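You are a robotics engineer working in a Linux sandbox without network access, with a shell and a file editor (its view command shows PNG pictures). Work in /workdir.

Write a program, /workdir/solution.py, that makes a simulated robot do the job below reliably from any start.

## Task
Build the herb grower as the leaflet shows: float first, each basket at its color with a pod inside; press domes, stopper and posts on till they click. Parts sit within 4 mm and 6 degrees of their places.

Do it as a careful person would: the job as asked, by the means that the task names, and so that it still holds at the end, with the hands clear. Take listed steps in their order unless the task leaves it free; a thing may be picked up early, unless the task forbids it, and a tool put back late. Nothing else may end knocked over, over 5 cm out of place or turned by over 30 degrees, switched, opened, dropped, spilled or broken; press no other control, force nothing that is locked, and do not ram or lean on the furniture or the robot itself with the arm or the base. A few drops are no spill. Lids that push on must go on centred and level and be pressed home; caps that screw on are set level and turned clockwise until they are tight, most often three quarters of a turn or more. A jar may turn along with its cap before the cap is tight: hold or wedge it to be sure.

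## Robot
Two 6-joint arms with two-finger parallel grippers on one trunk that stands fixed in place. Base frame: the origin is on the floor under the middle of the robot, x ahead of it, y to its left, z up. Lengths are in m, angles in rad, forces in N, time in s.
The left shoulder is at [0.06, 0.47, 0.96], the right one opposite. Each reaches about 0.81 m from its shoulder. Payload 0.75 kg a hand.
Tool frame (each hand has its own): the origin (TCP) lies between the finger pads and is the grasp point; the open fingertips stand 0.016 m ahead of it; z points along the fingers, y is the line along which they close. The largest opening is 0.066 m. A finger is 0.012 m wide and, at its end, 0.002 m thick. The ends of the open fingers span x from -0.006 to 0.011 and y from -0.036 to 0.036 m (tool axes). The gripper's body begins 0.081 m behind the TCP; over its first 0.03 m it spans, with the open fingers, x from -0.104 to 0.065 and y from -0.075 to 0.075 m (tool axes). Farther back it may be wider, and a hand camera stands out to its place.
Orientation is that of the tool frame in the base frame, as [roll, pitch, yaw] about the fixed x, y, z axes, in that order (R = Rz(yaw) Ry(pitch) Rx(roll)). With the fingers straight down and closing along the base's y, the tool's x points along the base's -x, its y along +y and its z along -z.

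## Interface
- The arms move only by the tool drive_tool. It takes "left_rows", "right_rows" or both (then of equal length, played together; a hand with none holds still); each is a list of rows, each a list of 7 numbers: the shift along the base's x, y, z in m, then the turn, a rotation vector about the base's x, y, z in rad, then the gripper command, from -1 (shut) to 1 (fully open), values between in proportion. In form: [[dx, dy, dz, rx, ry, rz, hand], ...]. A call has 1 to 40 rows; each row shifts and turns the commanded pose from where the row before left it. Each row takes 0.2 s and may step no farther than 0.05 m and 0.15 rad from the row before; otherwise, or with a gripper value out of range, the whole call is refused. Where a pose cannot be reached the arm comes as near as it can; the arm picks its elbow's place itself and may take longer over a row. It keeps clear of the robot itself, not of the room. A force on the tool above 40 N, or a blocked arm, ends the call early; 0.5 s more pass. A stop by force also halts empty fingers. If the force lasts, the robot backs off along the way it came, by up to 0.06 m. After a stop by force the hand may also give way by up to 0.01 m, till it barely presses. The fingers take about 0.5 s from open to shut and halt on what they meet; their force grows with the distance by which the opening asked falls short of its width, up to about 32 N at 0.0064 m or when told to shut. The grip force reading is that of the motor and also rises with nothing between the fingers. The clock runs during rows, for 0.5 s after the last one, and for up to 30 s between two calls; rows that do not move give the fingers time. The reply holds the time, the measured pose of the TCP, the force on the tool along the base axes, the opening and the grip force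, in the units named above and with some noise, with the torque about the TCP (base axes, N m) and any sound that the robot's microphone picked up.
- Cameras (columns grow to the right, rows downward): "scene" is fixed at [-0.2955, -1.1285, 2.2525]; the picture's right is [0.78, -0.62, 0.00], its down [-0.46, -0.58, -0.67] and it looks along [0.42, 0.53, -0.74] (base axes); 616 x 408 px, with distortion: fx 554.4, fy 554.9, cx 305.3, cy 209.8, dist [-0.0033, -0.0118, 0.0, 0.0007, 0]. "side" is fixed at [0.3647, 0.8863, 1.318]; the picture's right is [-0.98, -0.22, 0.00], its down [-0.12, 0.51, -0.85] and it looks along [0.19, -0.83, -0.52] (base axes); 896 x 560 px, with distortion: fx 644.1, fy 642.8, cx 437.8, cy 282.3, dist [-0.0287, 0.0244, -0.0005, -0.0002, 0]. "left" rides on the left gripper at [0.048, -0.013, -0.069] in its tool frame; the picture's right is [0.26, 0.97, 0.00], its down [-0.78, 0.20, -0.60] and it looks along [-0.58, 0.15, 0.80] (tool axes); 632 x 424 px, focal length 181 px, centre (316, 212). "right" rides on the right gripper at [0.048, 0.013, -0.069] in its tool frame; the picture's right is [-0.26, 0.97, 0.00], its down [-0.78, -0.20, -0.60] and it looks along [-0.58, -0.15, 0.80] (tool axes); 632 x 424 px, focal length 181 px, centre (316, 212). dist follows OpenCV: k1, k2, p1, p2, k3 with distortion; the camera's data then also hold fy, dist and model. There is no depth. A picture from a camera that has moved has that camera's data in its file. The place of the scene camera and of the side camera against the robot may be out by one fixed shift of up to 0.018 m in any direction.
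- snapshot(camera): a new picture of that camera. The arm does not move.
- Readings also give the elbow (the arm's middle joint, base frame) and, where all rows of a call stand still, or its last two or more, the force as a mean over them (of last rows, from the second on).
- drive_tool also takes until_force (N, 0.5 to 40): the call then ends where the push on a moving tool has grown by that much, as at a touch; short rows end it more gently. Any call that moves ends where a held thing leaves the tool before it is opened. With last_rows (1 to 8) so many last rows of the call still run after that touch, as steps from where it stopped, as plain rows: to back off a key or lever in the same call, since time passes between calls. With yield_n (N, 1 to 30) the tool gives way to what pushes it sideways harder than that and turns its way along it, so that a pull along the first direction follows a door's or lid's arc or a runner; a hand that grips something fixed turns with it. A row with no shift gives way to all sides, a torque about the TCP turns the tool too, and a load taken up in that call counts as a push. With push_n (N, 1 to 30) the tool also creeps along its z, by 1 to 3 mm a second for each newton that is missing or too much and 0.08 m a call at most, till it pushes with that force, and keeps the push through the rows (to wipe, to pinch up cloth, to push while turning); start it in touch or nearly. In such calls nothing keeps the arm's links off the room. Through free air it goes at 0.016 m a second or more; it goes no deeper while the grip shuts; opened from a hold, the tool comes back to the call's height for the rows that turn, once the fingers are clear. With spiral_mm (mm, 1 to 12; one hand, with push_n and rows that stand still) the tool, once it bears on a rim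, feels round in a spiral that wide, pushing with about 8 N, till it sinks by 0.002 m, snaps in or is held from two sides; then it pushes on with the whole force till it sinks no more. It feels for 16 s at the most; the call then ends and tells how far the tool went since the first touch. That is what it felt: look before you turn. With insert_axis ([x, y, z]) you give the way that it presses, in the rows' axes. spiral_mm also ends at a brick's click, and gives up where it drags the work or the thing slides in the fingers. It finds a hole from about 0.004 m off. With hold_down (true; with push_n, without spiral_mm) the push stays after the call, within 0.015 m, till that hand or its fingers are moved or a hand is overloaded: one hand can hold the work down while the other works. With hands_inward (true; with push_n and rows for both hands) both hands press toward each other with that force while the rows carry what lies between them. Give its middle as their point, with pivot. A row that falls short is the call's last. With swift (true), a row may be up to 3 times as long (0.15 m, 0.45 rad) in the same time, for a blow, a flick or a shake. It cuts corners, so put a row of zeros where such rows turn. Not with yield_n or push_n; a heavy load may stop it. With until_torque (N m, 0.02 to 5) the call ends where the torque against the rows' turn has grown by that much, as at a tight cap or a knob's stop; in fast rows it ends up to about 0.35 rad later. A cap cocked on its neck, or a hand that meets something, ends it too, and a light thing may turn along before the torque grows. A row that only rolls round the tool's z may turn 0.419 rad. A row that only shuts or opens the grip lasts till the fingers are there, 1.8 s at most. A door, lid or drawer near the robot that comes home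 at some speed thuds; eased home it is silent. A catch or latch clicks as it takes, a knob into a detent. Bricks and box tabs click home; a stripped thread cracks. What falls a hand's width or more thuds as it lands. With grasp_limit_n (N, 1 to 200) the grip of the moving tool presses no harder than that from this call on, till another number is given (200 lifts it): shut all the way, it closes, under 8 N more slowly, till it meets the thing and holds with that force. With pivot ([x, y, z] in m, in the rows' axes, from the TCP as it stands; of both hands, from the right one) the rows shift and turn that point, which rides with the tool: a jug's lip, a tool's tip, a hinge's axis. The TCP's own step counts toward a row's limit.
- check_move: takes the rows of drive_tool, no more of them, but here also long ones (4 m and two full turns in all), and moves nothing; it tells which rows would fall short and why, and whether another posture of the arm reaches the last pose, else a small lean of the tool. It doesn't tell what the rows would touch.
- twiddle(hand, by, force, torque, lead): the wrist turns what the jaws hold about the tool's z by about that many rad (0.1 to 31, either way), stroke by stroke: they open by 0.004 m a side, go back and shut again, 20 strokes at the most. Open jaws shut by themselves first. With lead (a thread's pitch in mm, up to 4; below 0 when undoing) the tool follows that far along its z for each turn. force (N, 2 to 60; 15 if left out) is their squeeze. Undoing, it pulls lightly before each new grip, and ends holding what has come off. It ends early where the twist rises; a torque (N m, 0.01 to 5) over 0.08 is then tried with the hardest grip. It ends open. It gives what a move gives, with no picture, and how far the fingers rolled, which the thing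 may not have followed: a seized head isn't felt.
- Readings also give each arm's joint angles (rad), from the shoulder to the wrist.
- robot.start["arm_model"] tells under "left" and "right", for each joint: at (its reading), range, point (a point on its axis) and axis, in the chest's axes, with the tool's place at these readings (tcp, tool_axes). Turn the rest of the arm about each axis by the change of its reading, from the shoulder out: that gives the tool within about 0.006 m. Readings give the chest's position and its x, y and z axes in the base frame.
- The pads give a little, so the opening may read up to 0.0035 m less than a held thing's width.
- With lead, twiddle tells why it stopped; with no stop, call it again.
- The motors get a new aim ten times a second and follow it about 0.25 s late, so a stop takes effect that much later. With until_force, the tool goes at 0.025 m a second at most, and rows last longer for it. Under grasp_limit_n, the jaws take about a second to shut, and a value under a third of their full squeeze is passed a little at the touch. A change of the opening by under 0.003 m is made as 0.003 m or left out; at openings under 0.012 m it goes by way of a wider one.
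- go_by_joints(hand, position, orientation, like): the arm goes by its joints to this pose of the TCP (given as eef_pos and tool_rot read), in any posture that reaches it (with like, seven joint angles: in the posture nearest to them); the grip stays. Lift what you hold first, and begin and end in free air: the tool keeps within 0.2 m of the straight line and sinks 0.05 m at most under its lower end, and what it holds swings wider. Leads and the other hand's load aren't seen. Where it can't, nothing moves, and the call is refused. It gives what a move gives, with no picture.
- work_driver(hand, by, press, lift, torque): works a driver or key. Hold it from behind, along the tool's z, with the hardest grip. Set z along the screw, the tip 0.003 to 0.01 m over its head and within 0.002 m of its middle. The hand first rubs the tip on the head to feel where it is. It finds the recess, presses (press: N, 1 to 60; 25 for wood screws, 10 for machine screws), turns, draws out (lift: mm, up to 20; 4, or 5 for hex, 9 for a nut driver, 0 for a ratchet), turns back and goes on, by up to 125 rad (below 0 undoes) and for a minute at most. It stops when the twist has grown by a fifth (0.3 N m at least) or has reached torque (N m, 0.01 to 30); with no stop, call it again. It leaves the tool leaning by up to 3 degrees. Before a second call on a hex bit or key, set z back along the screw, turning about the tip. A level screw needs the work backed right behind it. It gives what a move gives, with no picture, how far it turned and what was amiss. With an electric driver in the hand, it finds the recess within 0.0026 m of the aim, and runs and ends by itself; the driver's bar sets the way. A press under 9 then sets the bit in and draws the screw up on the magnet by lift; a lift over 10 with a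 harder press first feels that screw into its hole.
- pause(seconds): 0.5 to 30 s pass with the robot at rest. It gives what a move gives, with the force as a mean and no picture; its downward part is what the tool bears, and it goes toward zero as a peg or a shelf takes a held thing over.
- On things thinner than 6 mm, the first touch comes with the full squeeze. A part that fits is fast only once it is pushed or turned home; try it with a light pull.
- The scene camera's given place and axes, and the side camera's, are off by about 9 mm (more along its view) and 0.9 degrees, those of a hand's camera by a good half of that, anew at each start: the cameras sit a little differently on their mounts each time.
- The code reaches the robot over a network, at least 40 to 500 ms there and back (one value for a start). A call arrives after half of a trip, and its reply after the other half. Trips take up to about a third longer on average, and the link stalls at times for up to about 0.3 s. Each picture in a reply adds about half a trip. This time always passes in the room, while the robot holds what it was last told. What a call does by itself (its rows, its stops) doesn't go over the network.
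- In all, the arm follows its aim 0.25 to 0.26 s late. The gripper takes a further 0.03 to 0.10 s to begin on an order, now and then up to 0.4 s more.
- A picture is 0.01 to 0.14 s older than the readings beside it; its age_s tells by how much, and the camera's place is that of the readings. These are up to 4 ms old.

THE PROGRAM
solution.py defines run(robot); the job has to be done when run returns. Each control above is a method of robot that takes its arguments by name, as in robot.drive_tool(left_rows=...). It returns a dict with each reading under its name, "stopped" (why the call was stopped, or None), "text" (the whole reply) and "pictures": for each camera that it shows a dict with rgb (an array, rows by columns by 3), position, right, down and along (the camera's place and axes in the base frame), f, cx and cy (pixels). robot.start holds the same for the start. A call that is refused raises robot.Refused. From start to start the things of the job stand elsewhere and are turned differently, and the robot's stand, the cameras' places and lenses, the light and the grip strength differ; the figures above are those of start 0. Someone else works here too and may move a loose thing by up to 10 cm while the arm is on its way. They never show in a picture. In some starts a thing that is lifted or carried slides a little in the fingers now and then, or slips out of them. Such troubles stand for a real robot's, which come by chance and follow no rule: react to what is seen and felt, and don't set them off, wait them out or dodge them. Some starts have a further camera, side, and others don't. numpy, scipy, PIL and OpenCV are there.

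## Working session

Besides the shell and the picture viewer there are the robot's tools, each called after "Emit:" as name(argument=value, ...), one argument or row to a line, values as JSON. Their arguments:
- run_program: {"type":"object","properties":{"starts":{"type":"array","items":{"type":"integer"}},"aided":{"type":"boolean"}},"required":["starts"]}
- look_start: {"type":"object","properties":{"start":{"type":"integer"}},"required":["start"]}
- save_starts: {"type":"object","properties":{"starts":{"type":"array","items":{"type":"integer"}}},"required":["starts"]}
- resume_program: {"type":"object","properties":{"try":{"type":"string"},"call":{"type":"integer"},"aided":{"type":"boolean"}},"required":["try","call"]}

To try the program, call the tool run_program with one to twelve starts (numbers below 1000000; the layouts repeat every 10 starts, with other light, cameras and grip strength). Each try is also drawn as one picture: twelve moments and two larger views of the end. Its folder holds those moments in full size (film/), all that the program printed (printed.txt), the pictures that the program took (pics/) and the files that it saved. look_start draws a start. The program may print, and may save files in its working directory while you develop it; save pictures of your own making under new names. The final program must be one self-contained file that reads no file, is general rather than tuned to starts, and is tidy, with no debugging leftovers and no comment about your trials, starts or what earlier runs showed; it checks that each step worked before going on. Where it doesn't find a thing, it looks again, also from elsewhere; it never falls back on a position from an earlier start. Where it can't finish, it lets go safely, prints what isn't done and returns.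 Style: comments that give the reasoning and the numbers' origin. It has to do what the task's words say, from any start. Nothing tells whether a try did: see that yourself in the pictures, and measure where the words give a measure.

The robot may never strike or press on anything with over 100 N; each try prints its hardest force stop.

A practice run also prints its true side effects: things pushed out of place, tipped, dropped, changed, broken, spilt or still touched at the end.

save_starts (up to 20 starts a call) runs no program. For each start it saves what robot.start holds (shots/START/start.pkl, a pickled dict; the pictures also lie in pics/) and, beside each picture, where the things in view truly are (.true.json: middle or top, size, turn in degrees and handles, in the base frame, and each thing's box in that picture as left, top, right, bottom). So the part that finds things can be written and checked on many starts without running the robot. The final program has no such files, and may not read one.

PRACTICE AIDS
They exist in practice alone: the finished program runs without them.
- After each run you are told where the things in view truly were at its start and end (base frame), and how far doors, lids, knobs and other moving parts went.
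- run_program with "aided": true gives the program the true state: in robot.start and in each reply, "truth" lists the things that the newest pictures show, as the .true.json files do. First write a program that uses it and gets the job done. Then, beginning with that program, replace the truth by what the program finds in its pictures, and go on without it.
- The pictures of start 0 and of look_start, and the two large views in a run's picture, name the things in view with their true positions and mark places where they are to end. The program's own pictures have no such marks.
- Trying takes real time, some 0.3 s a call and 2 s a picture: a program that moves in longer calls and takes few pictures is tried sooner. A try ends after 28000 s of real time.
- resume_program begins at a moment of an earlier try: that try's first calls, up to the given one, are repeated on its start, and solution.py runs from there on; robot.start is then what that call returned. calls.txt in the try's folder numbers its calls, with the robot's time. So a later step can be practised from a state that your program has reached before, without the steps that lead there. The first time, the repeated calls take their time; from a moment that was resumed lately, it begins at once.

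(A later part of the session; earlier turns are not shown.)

```bash
cd /workdir && cat src/c_parts.py src/a_head.py src/c_shape.py
```

```text
# The kit and its two trays, as measured in close pictures. Weights are in N. Most feet have a
# 2 mm chamfer, so the lowest edge that shows lies that much above the support.
EAR_X, EAR_TOP, RIM, FLOOR, PLATE = 141, 50, 66, 6, 8
FLANGE, COLLAR, POST_PIN, POST_SHOULDER, PLUG = 43, 46, 18, 158, 8.5
CONE_TIP = -45.5            # where the line through a basket's foot and flange meets its axis
STEM_HOLE, FILL_HOLE = (103, 22), (103, -22)
BASKET_HOLES = [(x, 8) for x in (-100, -48, 4, 56)]
LABELS = [(x, -34) for x, _ in BASKET_HOLES]
RACK_HOLES = [(x, -92) for x in (-114, -38, 38, 114)]
SOCKETS = [(-50, -105), (50, -105)]
TROUGH = Shape(Slab(2, RIM, rounded(260, 110, 11), rounded(249, 99, 6)),
               Turned(ring(35.5, 30, FLOOR, 40), *STEM_HOLE),
               *[Turned(ring(26.4, 10, 2, EAR_TOP), x) for x in (-EAR_X, EAR_X)],
               hidden=[Slab(0, FLOOR, rounded(256, 106, 9))],
               grasps=[pinch([x, y, RIM - 10], heading + flip, tilt, 10, 5.5, 24)
                       for x, y, heading in [(x, y, 0) for x in range(-100, 101, 25) for y in (-52.2, 52.2)]
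                       + [(x, y, 90) for x in (-127.2, 127.2) for y in (-27, 27)]
                       for flip in (0, 180) for tilt in range(-40, 41, 10)])
# The deck is wider than the hand, so a finger goes into each of two neighbouring holes.
DECK = Shape(Slab(2, PLATE, rounded(260, 110, 11), circle(10.5, *STEM_HOLE), circle(23, *FILL_HOLE),
                  *[circle(34, *hole) for hole in BASKET_HOLES]),
             marks=[lines_at(rounded(45.5, 25.5, 0.1, *label), PLATE) for label in LABELS], weight=1.2, rests=[(0, 20)],
             grasps=[pinch([x + 26, y, 4], heading, tilt, 11, 18.5, 19, ((x + 26) / 80) ** 2)
                     for x, y in BASKET_HOLES[:3] for heading in (-90, 90) for tilt in range(-40, 41, 10)])
LAMP = Shape(Slab(2, 14, rounded(310, 40, 11), circle(9.6, -EAR_X), circle(9.6, EAR_X)), weight=1.2, rests=[(0, 20)],
             grasps=[pinch([x, 0, 7], heading, tilt, 10, 40, 16, (x / 22) ** 2)
                     for x in range(-40, 41, 10) for heading in (0, 180) for tilt in range(-40, 41, 10)])
BASKET = Shape(Turned([(0, 0), (11.1, 0.7), (15.6, FLANGE), (21.4, FLANGE), (21.4, COLLAR), (17.4, COLLAR), (17.4, 58),
                       (14.2, 58), (13.3, FLANGE), (9, 3), (0, 3)]), rests=[(0, 8), (76, 2), (180, 2)],
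               grasps=round_grasps(COLLAR + 2.5, 34.8, (FLANGE + 1.5, 42.8), (12, 26)), squeeze=12)
POD = Shape(Turned([(0, 0), (6.5, 0), (8.4, 2), (12.4, 46.5), (0, 47)]), marks=[lines_at(circle(6), 47.5)],
            rests=[(0, 6), (85, 4), (180, 4)], grasps=round_grasps(35, 24.5, (38, 24.5), (14, 20)), squeeze=6)
DOME = Shape(Capped(20.2, 13), marks=[lines_at(circle(35.2), 0)], clear=True, rests=[(0, 6), (180, 4)],
             grasps=round_grasps(3, 41), pushes=pushes_on(32), squeeze=30)
FLOAT = Shape(Turned([(0, 0), (11.5, 0), (13.5, 2), (13.5, 20.5), (3.7, 22.5), (3.7, 84), (0, 84)]), rests=[(0, 6), (90, 2)],
              grasps=round_grasps(66, 7.4, (45, 7.4), (11, 27)), squeeze=15)
STOPPER = Shape(Turned([(0, 0), (9.8, 0), (11.7, 2), (11.7, PLUG), (14.7, PLUG), (14.7, 21), (0, 22)]),
                rests=[(0, 4), (90, 2), (180, 4)], grasps=round_grasps(PLUG + 2, 29.4, (14, 29.4)), pushes=pushes_on(21.5))
# Tilted far back, the camera would look down the post and not see how it sits in the fingers.
POST = Shape(Turned([(0, 0), (4.3, 0), (4.3, POST_PIN), (7.4, POST_PIN), (7.4, POST_SHOULDER), (4.2, POST_SHOULDER),
                     (4.2, 172.5), (2.5, 174.5), (0, 174.5)]), weight=0.5, rests=[(0, 6), (90, 2)],
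             grasps=round_grasps(110, 14.8, (100, 14.8), back=10), pushes=pushes_on(POST_SHOULDER + 2.5, 8.4))
LEAFLET = Shape(Slab(-2, 0, rounded(306, 422, 0.1, 153)))       # it stands at 61 degrees
SMALL_TRAY = Shape(Slab(0, 8, rounded(330, 250, 14)),
                   Slab(50, 54, rounded(310, 52, 0.1, 0, -92), *[circle(34, *hole) for hole in RACK_HOLES]),
                   *[Turned(ring(32, 21, 8, 22), x, -22) for x, _ in RACK_HOLES],
                   hidden=[Slab(8, 50, rounded(6, 52, 0.1, x, -92)) for x in (-152, 152)])
LARGE_TRAY = Shape(Slab(0, 8, rounded(330, 250, 14)), *[Turned(ring(23, 11, 8, 25.5), *socket) for socket in SOCKETS],
                   hidden=[Slab(8, 20, rounded(8, 180, 0.1, x, 20)) for x in (-107, 107)])
"""Builds the herb grower: float, deck, baskets, pods, domes, stopper, posts and lamp bar.

Lengths are in metres and angles in radians; a pose is a 4 x 4 matrix in the base frame.
"""
import contextlib
import copy
import functools
import itertools
import re

import cv2
import numpy as np
from scipy.linalg import block_diag
from scipy.ndimage import map_coordinates
from scipy.sparse import coo_matrix
from scipy.sparse.csgraph import connected_components
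from scipy.spatial import ConvexHull
from scipy.spatial.transform import Rotation

MM = 1e-3
DEG = np.pi / 180
UP = np.array([0.0, 0.0, 1.0])


class Trouble(Exception):
    """A step that did not work; the caller looks again and tries once more."""


# ---------------------------------------------------------------- geometry

def turn(axis, angle):
    """Rotation matrices about axis 0, 1 or 2, for an angle or an array of angles."""
    angle = np.asarray(angle, float)
    i, j = (axis + 1) % 3, (axis + 2) % 3
    R = np.zeros(angle.shape + (3, 3))
    R[..., axis, axis] = 1
    R[..., i, i] = R[..., j, j] = np.cos(angle)
    R[..., j, i] = np.sin(angle)
    R[..., i, j] = -R[..., j, i]
    return R


def pose(position=(0, 0, 0), R=np.eye(3)):
    position, R = np.asarray(position, float), np.asarray(R, float)
    T = np.zeros(np.broadcast_shapes(position.shape[:-1], R.shape[:-2]) + (4, 4))
    T[..., :3, :3], T[..., :3, 3], T[..., 3, 3] = R, position, 1
    return T


def inverse(T):
    R = np.swapaxes(T[..., :3, :3], -1, -2)
    return pose(-(R @ T[..., :3, 3:])[..., 0], R)


def carry(T, points):
    """Points of a frame (n x 3) in the axes that its pose, or each of its poses, is given in."""
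    return np.asarray(points, float) @ np.swapaxes(T[..., :3, :3], -1, -2) + T[..., None, :3, 3]


def place(T, point):
    return T[..., :3, :3] @ np.asarray(point, float) + T[..., :3, 3]


def shifted(T, shift):
    return pose(T[..., :3, 3] + shift, T[..., :3, :3])


def spin(vector):
    return Rotation.from_rotvec(vector).as_matrix()


def spin_of(R):
    return Rotation.from_matrix(R).as_rotvec()


def nudged(T, step):
    """The pose shifted by step[:3] and turned about its own origin by step[3:]."""
    return pose(T[..., :3, 3] + step[..., :3], spin(step[..., 3:]) @ T[..., :3, :3])


def gap(A, B):
    """The step that takes pose A to pose B."""
    R = B[..., :3, :3] @ np.swapaxes(A[..., :3, :3], -1, -2)
    return np.concatenate([B[..., :3, 3] - A[..., :3, 3], spin_of(R)], -1)


def norm(v):
    return np.linalg.norm(v, axis=-1)


def unit(v):
    return v / np.maximum(norm(v), 1e-12)[..., None]


def heading_of(T):
    return np.arctan2(T[1, 0], T[0, 0])


def lean_of(T):
    """Angle between a frame's z and the vertical."""
    return np.arccos(np.clip(T[2, 2], -1, 1))


def tool_axes(heading, tilt):
    """Fingers down, closing level, with the camera looking toward the heading. A positive tilt
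    swings the fingers forward, which lowers the camera and lengthens the reach."""
    return turn(2, heading) @ turn(1, np.pi - np.asarray(tilt))




# ---------------------------------------------------------------- shapes (given in mm)

def rounded(length, width, corner, x=0, y=0):
    """Outline of a rectangle with round corners."""
    angle = (np.linspace(0, 90, 7) + 90 * np.arange(4)[:, None]) * DEG
    middles = np.array([[1, 1], [-1, 1], [-1, -1], [1, -1]]) * (np.array([length, width]) / 2 - corner) + [x, y]
    return (middles[:, None] + corner * np.stack([np.cos(angle), np.sin(angle)], -1)).reshape(-1, 2)


def circle(diameter, x=0, y=0):
    return rounded(diameter, diameter, diameter / 2, x, y)


def ring(outer, inner, foot, top):
    """Profile of a tube, from its diameters and heights."""
    return [(inner / 2, foot), (outer / 2, foot), (outer / 2, top), (inner / 2, top)]


def along_outline(outline, count=None):
    """Evenly spaced points on a closed outline, and its direction at each."""
    closed = np.vstack([outline, outline[:1]]).astype(float)
    length = np.r_[0, np.cumsum(norm(np.diff(closed, axis=0)) + 1e-9)]
    count = count or int(length[-1] / np.clip(length[-1] / 36, 2, 8))
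    marks = (np.arange(count) + 0.5) * length[-1] / count
    side = np.searchsorted(length, marks) - 1
    return np.transpose([np.interp(marks, length, c) for c in closed.T]), unit(np.diff(closed, axis=0))[side]


def lines_at(outline, height):
    """An outline as sharp edges: rows of a point (m) and the edge's direction there."""
    points, directions = along_outline(outline)
    return np.c_[points * MM, np.full(len(points), height * MM), directions, np.zeros(len(points))]


class Section:
    """Signed distances (m, below 0 inside) to a plane figure: an outline with holes."""

    def __init__(self, outlines):
        corners = np.vstack(outlines)
        self.cell = 0.25 if np.ptp(corners, axis=0).min() < 60 else 0.5
        self.low = corners.min(0) - 20
        self.size = ((corners.max(0) + 20 - self.low) / self.cell).astype(int)
        inside = np.zeros(self.size[::-1], np.uint8)
        cv2.fillPoly(inside, [np.int32(np.round((o - self.low) / self.cell)) for o in outlines], 1)
        self.table = self.cell * (cv2.distanceTransform(1 - inside, cv2.DIST_L2, 5) + 0.5 * inside
                                  - cv2.distanceTransform(inside, cv2.DIST_L2, 5))

    def __call__(self, u, v):
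        u, v = (u / MM - self.low[0]) / self.cell + 0.5, (v / MM - self.low[1]) / self.cell + 0.5
        i, j = np.clip(u, 0, self.size[0] - 1), np.clip(v, 0, self.size[1] - 1)
        beyond = np.hypot(u - i, v - j)
        return MM * (self.table[j.astype(int), i.astype(int)] + 0.7 * self.cell * beyond)


class Turned:
    """A profile of (radius, height), listed outward and up, turned about an upright axis."""

    def __init__(self, profile, x=0, y=0):
        profile = np.array(profile, float)
        self.axis = np.array([x, y, 0]) * MM
        self.section = Section([np.where(profile[:, :1] == 0, profile - [15, 0], profile)])
        sides = unit(np.roll(profile, -1, 0) - profile)
        sharp = ((sides * np.roll(sides, 1, 0)).sum(1) < 0.85) & (profile[:, 0] > 0)
        self.lines = np.vstack([lines_at(circle(2 * r, x, y), z) for r, z in profile[sharp]])
        points, directions = along_outline(profile, 60)
        self.walls = np.c_[points * MM, directions][(directions[:, 1] > 0.2) & (points[:, 0] > 0)]
        self.box = np.array([[-1, -1, 0], [1, 1, 0]]) * profile[:, 0].max() + [x, y, 0]
        self.box[:, 2] = profile[:, 1].min(), profile[:, 1].max()

    def distance(self, p):
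        return self.section(np.hypot(p[..., 0] - self.axis[0], p[..., 1] - self.axis[1]), p[..., 2])

    def limbs(self, eye):
        """Where sight lines from the eye graze the round wall."""
        r, z, outward, upward = self.walls.T
        x, y, height = eye - self.axis
        cosine = (r + outward / upward * (height - z)) / max(np.hypot(x, y), 1e-6)
        rows = []
        for side in (1, -1):
            angle = np.arctan2(y, x) + side * np.arccos(np.clip(cosine, -1, 1))
            c, s = np.cos(angle), np.sin(angle)
            points = np.c_[r * c, r * s, z] + self.axis
            rows.append(np.c_[points, unit(np.cross(np.c_[upward * c, upward * s, -outward], points - eye))])
        return np.vstack(rows)[np.tile(np.abs(cosine) < 1, 2)]


class Capped(Turned):
    """Half a ball on a cylinder. Seen from above, its outline runs along the profile's circles
    instead of across them, so it gets evenly spaced points of its own."""

    def __init__(self, radius, waist):
        super().__init__([(0, 0), (radius, 0)] + [(radius * np.cos(a), waist + radius * np.sin(a)) for a in np.arange(0, 90, 10) * DEG]
                         + [(0, waist + radius)])
        self.centre, self.radius, self.walls = waist * MM * UP, radius * MM, self.walls[self.walls[:, 1] < waist * MM]

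    def limbs(self, eye):
        sight, sine = unit(eye - self.centre), min(1, self.radius / norm(eye - self.centre))
        across = unit(np.cross(sight, [0.1, 1, 0.01]))
        outward = turn(2, np.arange(0, 360, 7.5) * DEG)[:, :2, 0] @ [across, np.cross(sight, across)]
        rows = np.c_[self.centre + self.radius * (sine * sight + np.sqrt(1 - sine ** 2) * outward), np.cross(sight, outward)]
        return np.vstack([super().limbs(eye), rows[rows[:, 2] > self.centre[2]]])


class Slab:
    """An outline with holes, raised between two heights."""

    def __init__(self, foot, top, *outlines):
        self.foot, self.top, self.section = foot * MM, top * MM, Section(outlines)
        self.lines = np.vstack([lines_at(outline, top) for outline in outlines] + [lines_at(outlines[0], foot)])
        self.box = np.array([[*outlines[0].min(0), foot], [*outlines[0].max(0), top]])

    def distance(self, p):
        flat, high = self.section(p[..., 0], p[..., 1]), np.maximum(p[..., 2] - self.top, self.foot - p[..., 2])
        return np.hypot(np.maximum(flat, 0), np.maximum(high, 0)) + np.minimum(np.maximum(flat, high), 0)

    def limbs(self, eye):
        return np.zeros((0, 6))


# A fingertip, from its outline in pictures (mm): its middle in the tool frame, and half its width.
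TIP, TIP_REACH = np.array([2.4, 0, 16]), 3.4


class Grasp:
    """The tool's pose in a thing's frame, the thing's width there, how far the fingers open beforehand,
    and how much the planner shuns it."""

    def __init__(self, T, width, opening, cost=0.0):
        self.pose, self.width, self.opening, self.cost = T, width, opening, cost


def pinch(point, heading, tilt, depth, width, play=11, cost=0.0):
    """A grasp whose fingertips go by a depth beyond a point of the thing."""
    R = tool_axes(heading * DEG, tilt * DEG)
    return Grasp(pose((point - R @ (TIP - depth * UP)) * MM, R), width * MM, (width + play) * MM, cost)


def round_grasps(low, width, *girths, back=60):
    """Grasps at all angles to a round thing's axis. From its top end the corners of the fingertips
    come down to the height low, tilted back by no more than back; at the edge of the reach they may also stop short.
    From its side or foot they take it at one of the girths, each a height and a diameter."""
    grasps = []
    for tilt, short in [(tilt, 0) for tilt in range(-back, 61, 10)] + [(35, 0), (45, 0), (45, 6), (50, 6), (55, 6)]:
        across, along = abs(np.sin(tilt * DEG)), np.cos(tilt * DEG)
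        height = low + (6 * along + TIP_REACH) * across
        grasps.append(pinch([0, 0, height], 0, tilt, 6 * across - short, width, cost=short / 8))
    return grasps + [pinch([0, 0, height], 0, side * tilt, 5, diameter, cost=0.2)
                     for height, diameter in girths for tilt in range(75, 151, 15) for side in (1, -1)]


def pushes_on(height, width=0):
    """Ways to press on a round thing at a height: the lower corner of the fingertips bears on its axis,
    or, with the fingers shut on a pin of that width, on the shoulder beside the pin."""
    return [Grasp(pose((height * UP - R @ (TIP + [np.clip(tilt / 3, -TIP_REACH, TIP_REACH), 0, 0])) * MM, R), width * MM, 3 * width * MM)
            for tilt in range(-40, 41, 5) for R in [tool_axes(0, tilt * DEG)]]


class Shape:
    """A part's solids and the lines printed on it. Its origin is the middle of its foot. rests lists
    the ways it may be found: by how many degrees it leans, and how high its support usually is."""

    def __init__(self, *solids, marks=(), hidden=(), clear=False, weight=0.1, rests=((0, 0),), grasps=(), pushes=(), squeeze=32):
        self.solids, self.clear, self.weight = solids + tuple(hidden), clear, weight
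        self.grasps, self.pushes, self.squeeze = list(grasps), list(pushes), squeeze
        self.shown, self.rests = solids, [(lean * DEG, height * MM) for lean, height in rests]
        self.round = len(solids) == 1 and isinstance(solids[0], Turned)
        self.lines = np.vstack([solid.lines for solid in solids] + list(marks))
        corners = np.vstack([solid.box for solid in self.solids]) * MM
        self.box = np.array([corners.min(0), corners.max(0)])
        self.middle, self.height = self.box.mean(0), self.box[1, 2]
        self.radius = norm(self.box[1] - self.middle)
        # Points all over it, some 8 mm apart, to tell what it would touch.
        points = np.vstack([self.lines[:, :3]] + [solid.limbs(np.array([*eye, 0]))[:, :3]
                                                   for solid in solids for eye in ((1, 0), (0, 1))])
        self.skin = points[np.unique(np.round(points / (8 * MM)), axis=0, return_index=True)[1]]

    def distance(self, points):
        return np.min([solid.distance(points) for solid in self.solids], axis=0)

    def edges(self, eye):
        return np.vstack([self.lines] + [solid.limbs(eye) for solid in self.shown])

    def resting(self, spot, lean=0.0, yaw=0.0):
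        """Its pose with its middle over a spot of a level surface, leaning toward the yaw."""
        R = turn(2, yaw) @ turn(1, lean)
        lowest = (self.lines[:, :3] @ turn(1, lean)[2]).min() if lean else 0
        return pose(spot - R @ self.middle * [1, 1, 0] - lowest * UP, R)


class Thing:
    def __init__(self, name, shape, paints=(), T=None, riders=()):
        self.name, self.shape, self.paints, self.pose = name, shape, paints, T
        self.riders = riders    # what is mounted on it, with poses in its frame
        self.views = []         # close pictures of it where it is now
        self.clicked, self.presses = False, 0
        self.askew = False      # it may sit otherwise than believed, so it has to be set down and taken anew
        self.rested = False     # it has been set down on a level place
        self.home = None        # where a long part was first taken from
        self.doubts = 0         # how often a close look found it less clearly than usual

    def seen_by(self, arm):
        """The two arms disagree by a few millimetres, so each measures for itself what it handles."""
        return len(self.views) > 1 and self.views[0].arm is arm

    def at(self, T):
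        return Thing(self.name, self.shape, self.paints, T, self.riders)

    @property
    def middle(self):
        return place(self.pose, self.shape.middle)

    def distance(self, points, beyond=0.02):
        """Signed distances of points from the thing; for those farther off, just a bound."""
        local = (points - self.pose[:3, 3]) @ self.pose[:3, :3]
        distance = np.maximum(self.shape.box[0] - local, local - self.shape.box[1]).max(-1)
        near = distance < beyond
        if near.any():
            distance[near] = self.shape.distance(local[near])
        return distance
```

```bash
cd /workdir && cat src/g_plan.py src/f_room.py
```

```text
# ---------------------------------------------------------------- planning

LIFT = 0.055                # a straight lift that frees any part from its rack, cup or socket
CARRY = 0.8                 # the cost of one more pick and place; a tilt of 40 degrees costs 1
SEAT_COUNTS = 2.5           # a tilt weighs more at the seat, where a millimetre matters


def strain(arm, T, lift=LIFT):
    """How awkward tool poses are for the arm, the lift from them included; infinite out of reach.
    With the elbow bent by less than 1 rad, the hand's height begins to scatter from call to call."""
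    near = norm(T[..., :3, 3] - HAND * T[..., :3, 2] - arm.shoulder) < norm(UPPER_ARM) + FOREARM
    slack, elbow, q = np.zeros(near.shape), np.zeros(near.shape), arm.ik(T[near])
    slack[near], elbow[near] = np.minimum(arm.slack(q), arm.slack(arm.ik(shifted(T[near], lift * UP)))), q[:, 2]
    tilt = np.arccos(np.clip(-T[..., 2, 2], -1, 1))
    return np.where(slack > 0, (tilt / (40 * DEG)) ** 2 + 4 * np.maximum(0.15 - slack, 0) + 0.7 * np.maximum(1 - elbow, 0), np.inf)


def tool_poses(shape, poses, grasps):
    """The tool's pose for each pose of a thing, each grasp, and each turn that leaves the thing the same."""
    turns = pose(R=turn(2, HEADINGS if shape.round else [0.0]))
    return np.asarray(poses)[:, None, None] @ (turns @ np.array([grasp.pose for grasp in grasps])[:, None])


class Move:
    """A pick or a placing: the arm, its grasp, the tool's pose, and the cost of the whole route."""

    def __init__(self, arm, grasp, tool, cost, last):
        self.arm, self.grasp, self.tool, self.cost, self.last = arm, grasp, tool, cost, last


class Planner:
    """Neither arm reaches everything, and a grasp that suits a lying part does not suit its seat. So a
    part may be set down on the way and taken anew, also by the other arm."""

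    def __init__(self, room, arms):
        self.room, self.arms, self.chance = room, arms, np.random.default_rng(0)

    @property
    def trays(self):
        return [thing for thing in self.room.things if thing.shape in (SMALL_TRAY, LARGE_TRAY)]

    def on_table(self, points, margin):
        """The table is sure to be under the trays and between them."""
        sides = ConvexHull(np.vstack([carry(tray.pose, tray.shape.skin)[:, :2] for tray in self.trays])).equations
        return (points[..., :2] @ sides[:, :2].T + sides[:, 2]).max(-1) < -margin

    def rests(self, thing):
        """Free, level places for a thing, standing and, unless it stands already, lying."""
        shape, room = thing.shape, self.room
        spots = grid((0.25, -0.6), (0.75, 0.6), room.table, 0.016).reshape(-1, 3)
        spots = spots[self.on_table(spots, 0.005)]
        ways = [] if shape is POST else [(0, 0, 1)]             # a post would topple off its pin
        if lean_of(thing.pose) > 30 * DEG or shape is POST:
            ways += [(lean, yaw, 9) for lean, _ in shape.rests[1:2] if lean < 2 for yaw in HEADINGS[::3]]
        if not shape.round:
            ways = [(0, yaw, 9) for yaw in HEADINGS[::2]]
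        poses = []
        for lean, yaw, every in ways:
            skin = carry(shape.resting(0 * UP, lean, yaw), shape.skin[::len(shape.skin) // 40 + 1])
            foot = spots[::every, None] + (skin + 8 * MM * unit(skin * [1, 1, 0])) * [1, 1, 0]
            on_tray = np.any([tray.distance(foot + 4 * MM * UP) < 0 for tray in self.trays], axis=0)
            level = spots[::every] + 8 * MM * UP * on_tray[:, :1]
            raised = level[:, None] + np.maximum(skin, [-1, -1, 12 * MM])
            free = (on_tray.all(1) | ~on_tray.any(1)) & (room.distance(raised, [thing]).min(1) > 10 * MM)
            poses += [shape.resting(spot, lean, yaw) for spot in level[free]]
        return poses

    def crowding(self, arm, T, opening, thing):
        """How near the open hand comes to other things at tool poses and on its way down to them.
        The fingertips are meant to end close above the support, so they need room only higher up."""
        heights, wanted = np.array([2, 6, 20, LIFT / MM]) * MM, np.array([1, 8, 12, 12]) * MM
        clearance = self.room.clearance(arm, arm.ik(shifted(T[:, None], heights[:, None] * UP)), opening, [thing])
        return np.where(clearance.min(1) > -2.5 * MM, 1.5 * np.maximum(1 - clearance / wanted, 0).max(1), np.inf)

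    def next_move(self, thing, goal):
        """The first move of the cheapest route to the goal: the pick, or if the thing is in a hand, the placing."""
        holder = next((arm for arm in self.arms if arm.held is thing), None)
        grasps = thing.shape.grasps + ([Grasp(inverse(holder.hold), 0, holder.took.grasp.opening)] if holder else [])
        poses = [thing.pose, goal] + self.rests(thing)
        tools = tool_poses(thing.shape, poses, grasps)
        # Costs by place, arm, grasp and turn.
        costs = np.stack([strain(arm, tools) for arm in self.arms], 1) + np.array([grasp.cost for grasp in grasps])[:, None]
        costs[1] *= SEAT_COUNTS
        costs[0] += 0.4 * np.array([not thing.seen_by(arm) for arm in self.arms])[:, None, None]
        if thing.home is not None:              # a hand that takes it again should be able to put it back
            costs[0] += 2 * np.isinf([strain(arm, tool_poses(thing.shape, [thing.home], grasps)[0]) for arm in self.arms])
        costs[np.isnan(costs)] = np.inf
        checked = np.zeros(costs.shape[:3], bool)
        if holder:
            own = self.arms.index(holder), -1
            placing = costs[(slice(None), *own)].copy()
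            if np.isinf(placing[1]).all():      # it has shifted in the fingers, and half the lift will have to do
                placing[1] = SEAT_COUNTS * strain(holder, tools[1, -1], LIFT / 2)
            costs[0], costs[:, :, -1], checked[0] = np.inf, np.inf, True
            costs[(slice(None), *own)], costs[(0, *own)] = placing, 0
            costs[(1, *own)] += np.inf if thing.askew else 0
        # Telling what the hand would touch is slow, so it is done only along the best route so far.
        while True:
            route, total = cheapest(costs.min(-1) + 0.15 * ~checked)
            if not route:
                raise Trouble(f"no arm can take the {thing.name} to its place")
            todo = [step for step in route if not checked[step]]
            if not todo:
                n, a, k = step = route[1 if holder else 0]
                return Move(self.arms[a], grasps[k], tools[n, k, costs[step].argmin()], total, route[1][0] == 1)
            for n, a, k in todo:
                some = np.isfinite(costs[n, a, k])
                costs[n, a, k, some] += self.crowding(self.arms[a], tools[n, k, some], grasps[k].opening, thing)
                checked[n, a, k] = True

    def improvise(self, thing, arm):
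        """A pick for a round thing that no usual grasp gets at, by a random search that narrows down on
        the best. The fingers may stand askew to its axis, since they square it as they close."""
        outward = np.arctan2(*(thing.middle - arm.shoulder)[1::-1]) / DEG
        # A height on the axis, where that lies in the tool frame, heading, tilt, roll, and the opening.
        # The axis stays midway between the fingers, or the first to touch would roll the thing out of reach.
        low = np.array([5, -1, -1.5, 9, outward - 45, 0, -100, 20])
        high = np.array([thing.shape.height / MM - 4, 6, 1.5, 16, outward + 45, 65, 100, 66])
        x = self.chance.uniform(low, high, (20000, 8))
        for narrowing in 0.08 * 0.85 ** np.arange(14):
            x[:, 7] = np.round(x[:, 7] / 3) * 3
            R = tool_axes(x[:, 4] * DEG, x[:, 5] * DEG) @ turn(2, x[:, 6] * DEG)
            T = pose(carry(thing.pose, x[:, :1] * MM * UP) - (R @ x[:, 1:4, None])[..., 0] * MM, R)
            skew, awkward = np.abs(R[:, :, 1] @ thing.pose[:3, 2]), strain(arm, T)
            room = np.full(len(x), -np.inf)
            for opening in np.unique(x[:, 7]):
                some = np.isfinite(awkward) & (skew < 0.45) & (x[:, 7] == opening)
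                if some.any():
                    room[some] = np.min([self.room.clearance(arm, arm.ik(shifted(T[some], height * UP)), opening * MM)
                                         for height in (0.5 * MM, 20 * MM)], axis=0) / MM
            best = np.argsort(awkward + 3 * skew + 0.5 * x[:, 3] - np.minimum(room, 3.5))[:60]
            T, room, opening = T[best[0]], room[best[0]], x[best[0], 7] * MM
            x = np.vstack([x[best], np.repeat(x[best], 25, 0) + self.chance.normal(size=(1500, 8)) * (high - low) * narrowing])
            x = np.clip(x, low, high)
        say('improvise', thing.name, x[0].round(0), round(room, 1))  #dev
        return Move(arm, Grasp(inverse(thing.pose) @ T, None, opening), T, 10, False) if room > -2 else None

    def pick(self, thing, goal):
        try:
            return self.next_move(thing, goal)
        except Trouble:
            if not thing.shape.round:
                raise
        for arm in sorted(self.arms, key=lambda arm: norm(arm.shoulder - thing.middle)):
            move = self.improvise(thing, arm)
            if move:
                return move
        raise Trouble(f"no hand can get at the {thing.name}")

    def rolling(self, basket, arm):
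        """A lying basket's pose once it has rolled 60 degrees round its cone's tip toward an arm, and the
        poses of the float that pushes it near its foot: 5 mm above the table, and at first 8 mm away."""
        tip, along = place(basket.pose, CONE_TIP * MM * UP), unit(basket.pose[:3, 2] * [1, 1, 0])
        side = np.sign(np.cross(along, arm.shoulder - tip)[2])
        turns = pose(tip, turn(2, side * np.linspace(0, 68, 18) * DEG)) @ pose(-tip)
        beside = place(basket.pose, 15 * MM * UP) - side * 34 * MM * np.cross(UP, along)
        return turns[-3] @ basket.pose, pose(place(turns, [*beside[:2], self.room.table + 5 * MM]))

    def pushing(self, thing):
        """The handiest way to press on a thing."""
        pushes = thing.shape.pushes
        tools = tool_poses(thing.shape, [thing.pose], pushes)[0]
        costs = np.array([strain(arm, tools) + 1.5 * norm(arm.tcp - thing.middle) for arm in self.arms])
        for arm, own in zip(self.arms, costs):
            some = np.isfinite(own)
            if some.any():
                own[some] += (self.crowding(arm, tools[some], pushes[0].opening, thing)
                              + 0.03 * np.abs(arm.ik(tools[some]) - arm.q).max(-1))
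        a, k, n = np.unravel_index(costs.argmin(), costs.shape)
        if np.isinf(costs[a, k, n]):
            raise Trouble(f"no hand can press on the {thing.name}")
        return Move(self.arms[a], pushes[k], tools[k, n], costs[a, k, n], True)

    def better_place(self, trough, loads):
        """Where to drag the trough so that the long parts, which stay in one hand, reach it with little
        tilt (the small ones lie between these). Loads are such parts, each with its seat's pose in the
        trough's frame. None if the trough stands well."""
        steps = np.array([(x, y, 0, 0, 0, yaw) for yaw in np.arange(-60, 61, 15) * DEG
                          for x, y, _ in grid((-0.16, -0.16), (0.161, 0.161), 0, 0.02).reshape(-1, 3)])
        effort = 15 * norm(steps[:, :3]) + 1.5 * np.abs(steps[:, 5])
        steps, effort = steps[np.argsort(effort)], np.sort(effort)
        # It needs room all along its way; overhanging the trays' line by 5 cm it still stands safely.
        foot = trough.shape.skin[trough.shape.skin[:, 2] < 5 * MM][::2]
        keep = self.on_table(carry(nudged(trough.pose, steps), foot[::4]), -0.05).all(1)
        for share in (1, 0.75, 0.5, 0.25):
            way = carry(nudged(trough.pose, share * steps[keep]), foot)
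            keep[keep] = self.room.distance(way, self.room.work, table=False).min(1) > 0.012 * share
        keep[0] = True
        places, worst = nudged(trough.pose, steps[keep]), 0
        for thing, seat in loads:
            grasps = [grasp for grasp in thing.shape.grasps if grasp.pose[2, 2] < -0.45]
            tools = tool_poses(thing.shape, [thing.pose, *places @ seat], grasps)
            costs = [strain(arm, tools).min(-1) + [grasp.cost for grasp in grasps] for arm in self.arms]
            worst = np.maximum(worst, np.min([(cost[0] + SEAT_COUNTS * cost[1:]).min(-1) for cost in costs], axis=0))
        best = np.argmin(worst + effort[keep])
        say('pull? worst', worst[0], worst[best], steps[keep][best] * [1000, 1000, 0, 0, 0, 1 / DEG])  #dev
        return places[best] if worst[0] > 3 and best > 0 else None

    def wall_pinch(self, trough, goal):
        """Where to take the trough to drag it to a goal. Pulled at r and moving by v it turns by
        (r x v) / k^2, where k is about 85 mm, the mean reach of its foot; that should be the turn wanted."""
        tools = tool_poses(TROUGH, [trough.pose, goal], TROUGH.grasps)[:, :, 0]
        step, k = gap(trough.pose, goal), 0.085
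        astray = np.cross(tools[0, :, :3, 3] - trough.middle, step[:3])[:, 2] - k ** 2 * step[5]
        costs = np.array([strain(arm, tools).sum(0) for arm in self.arms]) + 30 * np.abs(astray) / np.hypot(norm(step[:3]), k * step[5])
        for arm, own in zip(self.arms, costs):
            own[np.abs(np.diff(arm.ik(tools), axis=0)).max((0, 2)) > 2] = np.inf        # the wrist would have to unwind
            some = np.isfinite(own)
            if some.any():
                own[some] += self.crowding(arm, tools[0, some], TROUGH.grasps[0].opening, trough)
        a, g = np.unravel_index(costs.argmin(), costs.shape)
        if np.isinf(costs[a, g]):
            raise Trouble("no hand reaches the trough")
        say('pinch', self.arms[a].name, costs[a, g], astray[g] / k ** 2 / DEG, TROUGH.grasps[g].pose[:3, 3] * 1000)  #dev
        return Move(self.arms[a], TROUGH.grasps[g], tools[0, g], costs[a, g], False)


def cheapest(costs):
    """The cheapest route from place 0 to place 1 with up to five picks, as the
    (place, arm, grasp) of each pick and placing, and its cost."""
    flat = costs.reshape(len(costs), -1)
    left = np.where(np.arange(len(flat)) == 1, 0, np.inf)
    for _ in range(5):
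        left[0] = np.inf
        after = flat + left[:, None]
        before = flat + after.min(0) + CARRY
        left = np.minimum(left, before.min(1))
    route, n = [], 0
    while np.isfinite(left[0]) and left[n] > 0:
        hold = before[n].argmin()
        route += [(m, *np.unravel_index(hold, costs.shape[1:])) for m in (n, after[:, hold].argmin())]
        n = route[-1][0]
    return route, left[0]


# ---------------------------------------------------------------- moving among things

TABLE = 0.74                # the worktop's nominal height; it is measured again after the survey
HEADINGS = np.arange(-180, 180, 15) * DEG


def hand_spheres(opening, side):
    """The hand as spheres in the tool frame (rows of x, y, z and radius), from its outline in pictures."""
    rows = []
    for z in (15, 12, 8, 3, -3, -10, -19, -30, -44, -61):
        radius = np.interp(z, (-72, -40, 16), (12, 9.5, 1))
        back, front = np.interp(z, (-40, 16), (-23, -1.5)), np.interp(z, (-40, 16), (28, 6.5))
        rows += [(x, y * (opening / MM / 2 + radius), z, radius)
                 for x in np.linspace(back + radius, front - radius, 3) for y in (1, -1)]
    rows += [(x, y * (opening / MM / 2 + 24), z, 13) for x in (-4, 12) for y in (1, -1) for z in (-49, -66)]
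    rows += [(x, y, -85, 14) for x in (-10, 13) for y in range(-63, 64, 21)]            # the fingers' rail
    rows += [(52, -13 * side, -80, 18), (35, -13 * side, -100, 20)]                     # camera
    rows += [(x, y, -115, 24) for x in (-102, -80, -50) for y in (-8, 8)]               # bracket
    rows += [(-15, 0, z, 32) for z in (-120, -150, -180, -205)]                         # motor and wrist
    return np.array(rows) * MM


class Room:
    """What stands on the table, and the ways round it."""

    def __init__(self):
        self.table = TABLE
        self.things = []
        self.work = []          # the trough and what is mounted on it
        self.stands = []        # the seats that can hold a post upright

    def move_work(self, before, after):
        for thing in self.work:
            thing.pose = after @ inverse(before) @ thing.pose

    def distance(self, points, without=(), table=True):
        """Distances from points to the nearest thing, good up to 5 cm."""
        flat = points.reshape(-1, 3)
        distance = flat[:, 2] - self.table if table else np.ones(len(flat))
        for thing in self.things:
            if thing not in without:
                near = norm(flat - thing.middle) < thing.shape.radius + 0.05
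                if near.any():
                    distance[near] = np.minimum(distance[near], thing.distance(flat[near], 0.05))
        return distance.reshape(points.shape[:-1])

    def clearance(self, arm, q, opening, without=(), loaded=False, table=True):
        """The least distance of the arm, and if loaded of what it holds, from all else."""
        T, joints, _ = arm.links(q)
        spheres = hand_spheres(opening, arm.side)
        if loaded and arm.held:
            spheres = np.vstack([spheres, np.c_[carry(arm.hold, arm.held.shape.skin), 0 * arm.held.shape.skin[:, 0]]])
        share = np.linspace(0, 1, 6)[:, None]
        forearm = joints[..., 2:3, :] * share + joints[..., 3:4, :] * (1 - share)
        points = np.concatenate([carry(T, spheres[:, :3]), forearm], -2)
        return (self.distance(points, [*without, arm.held], table) - np.r_[spheres[:, 3], [0.035] * 6]).min(-1)

    def way(self, arm, goal, opening):
        """Paths from where the arm is to joint angles: the shortest that keeps 15 mm from everything.
        Where it must, the hand rises, and draws in toward the shoulder to be able to."""
        def raised(q, height, inward):
            T = arm.fk(q)
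            home = unit((arm.shoulder - T[:3, 3]) * [1, 1, 0])
            options = arm.ik(shifted(T, max(0, height - T[2, 3]) * UP + home * (inward + np.arange(0, 0.2, 0.01))[:, None]))
            return options[np.argmax(arm.slack(options) > 0)]

        ends = self.clearance(arm, np.array([arm.q, goal]), opening, loaded=True)
        best, best_score = None, -np.inf
        for inward, height in itertools.product((0, 0.06, 0.14), self.table + np.arange(0, 0.38, 0.04)):
            up, down = raised(arm.q, height, inward), raised(goal, height, inward)
            paths = [arm.line(arm.fk(up)), arm.swing(down, up), arm.line(arm.fk(goal), arm.fk(down))]
            q = np.vstack(paths)
            if arm.slack(q).min() < min(0, arm.slack(arm.q)) - 0.03 or np.abs(np.diff(q, axis=0)).max() > 0.2:
                continue
            # Near its ends a way need not be freer than they are.
            tcp = arm.fk(q)[:, :3, 3]
            wanted = np.minimum(15 * MM, (ends - 1.5 * MM + 0.2 * norm(tcp[:, None] - tcp[[0, -1]])).min(1))
            spare = min(0, (self.clearance(arm, q, opening, loaded=True) - wanted).min())
            score = 100 * spare - norm(np.diff(tcp, axis=0)).sum()
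            if score > best_score:
                best, best_score, best_spare = [path for path in paths if len(path) > 1] or paths[-1:], score, spare
            if spare == 0:
                break
        if best is None or best_spare < -6 * MM:
            raise Trouble(f"there is no free way for the {arm.name} arm")
        return best

    def travel(self, arm, target):
        # Empty fingers take the opening last asked for as they set out.
        paths = self.way(arm, arm.ik(target), arm.opening if arm.held else (arm.grip + 1) / 2 * FULL_OPENING)
        stop = arm.follow(*paths, pace=0.03 if arm.held else 0.045)
        if stop:
            raise Trouble(f"the {arm.name} arm was stopped on its way ({stop})")

    def lookouts(self, arm, point, distance):
        """Tool poses that show a point in the clear top of the picture from about a distance."""
        heading, tilt, far = (a.ravel() for a in np.meshgrid(HEADINGS, np.arange(-15, 50, 15) * DEG, distance * np.array([1, 1.3])))
        R = tool_axes(heading, tilt)
        sight = R @ arm.stated_mount[:3, :3] @ unit(np.array([0, -0.62, 1]))
        T = pose(point - far[:, None] * sight - R @ arm.stated_mount[:3, 3], R)
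        keep = arm.slack(arm.ik(T)) > 0.03
        keep[keep] = self.clearance(arm, arm.ik(T[keep]), arm.opening, loaded=True) > 0.025
        return T[keep], sight[keep], far[keep]

    def in_sight(self, arm, T, thing):
        """The points of a thing's edges that a picture from a tool pose would show."""
        others = [other.at(T @ arm.hold) if other is arm.held else other for other in self.things]
        return arm.imagine(T).edges(thing, others)[0]

    def look_at(self, arm, thing, distance, earlier=()):
        """A picture that shows much of a thing, from a side that the earlier pictures did not show."""
        T, sight, far = self.lookouts(arm, thing.middle, distance)
        if not len(T):
            raise Trouble(f"the {arm.name} hand cannot look at the {thing.name}")
        score = -0.12 * np.abs(arm.ik(T) - arm.q).max(-1) - 3 * far - 0.3 * norm(sight[:, :2])
        if earlier:
            score += np.min([norm(sight - unit(thing.middle - view.eye)) + 0.15 * norm(T[:, :3, 0] - view.tool[:3, 0])
                             for view in earlier], axis=0)
        best = np.argsort(-score)[:30 if thing.shape.round else 90]
        shown = np.array([len(self.in_sight(arm, T[k], thing)) for k in best])
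        self.travel(arm, T[best[np.argmax(score[best] + (1 if thing.shape.round else 3) * shown / (shown.max() + 1))]])
        return arm.look()
```

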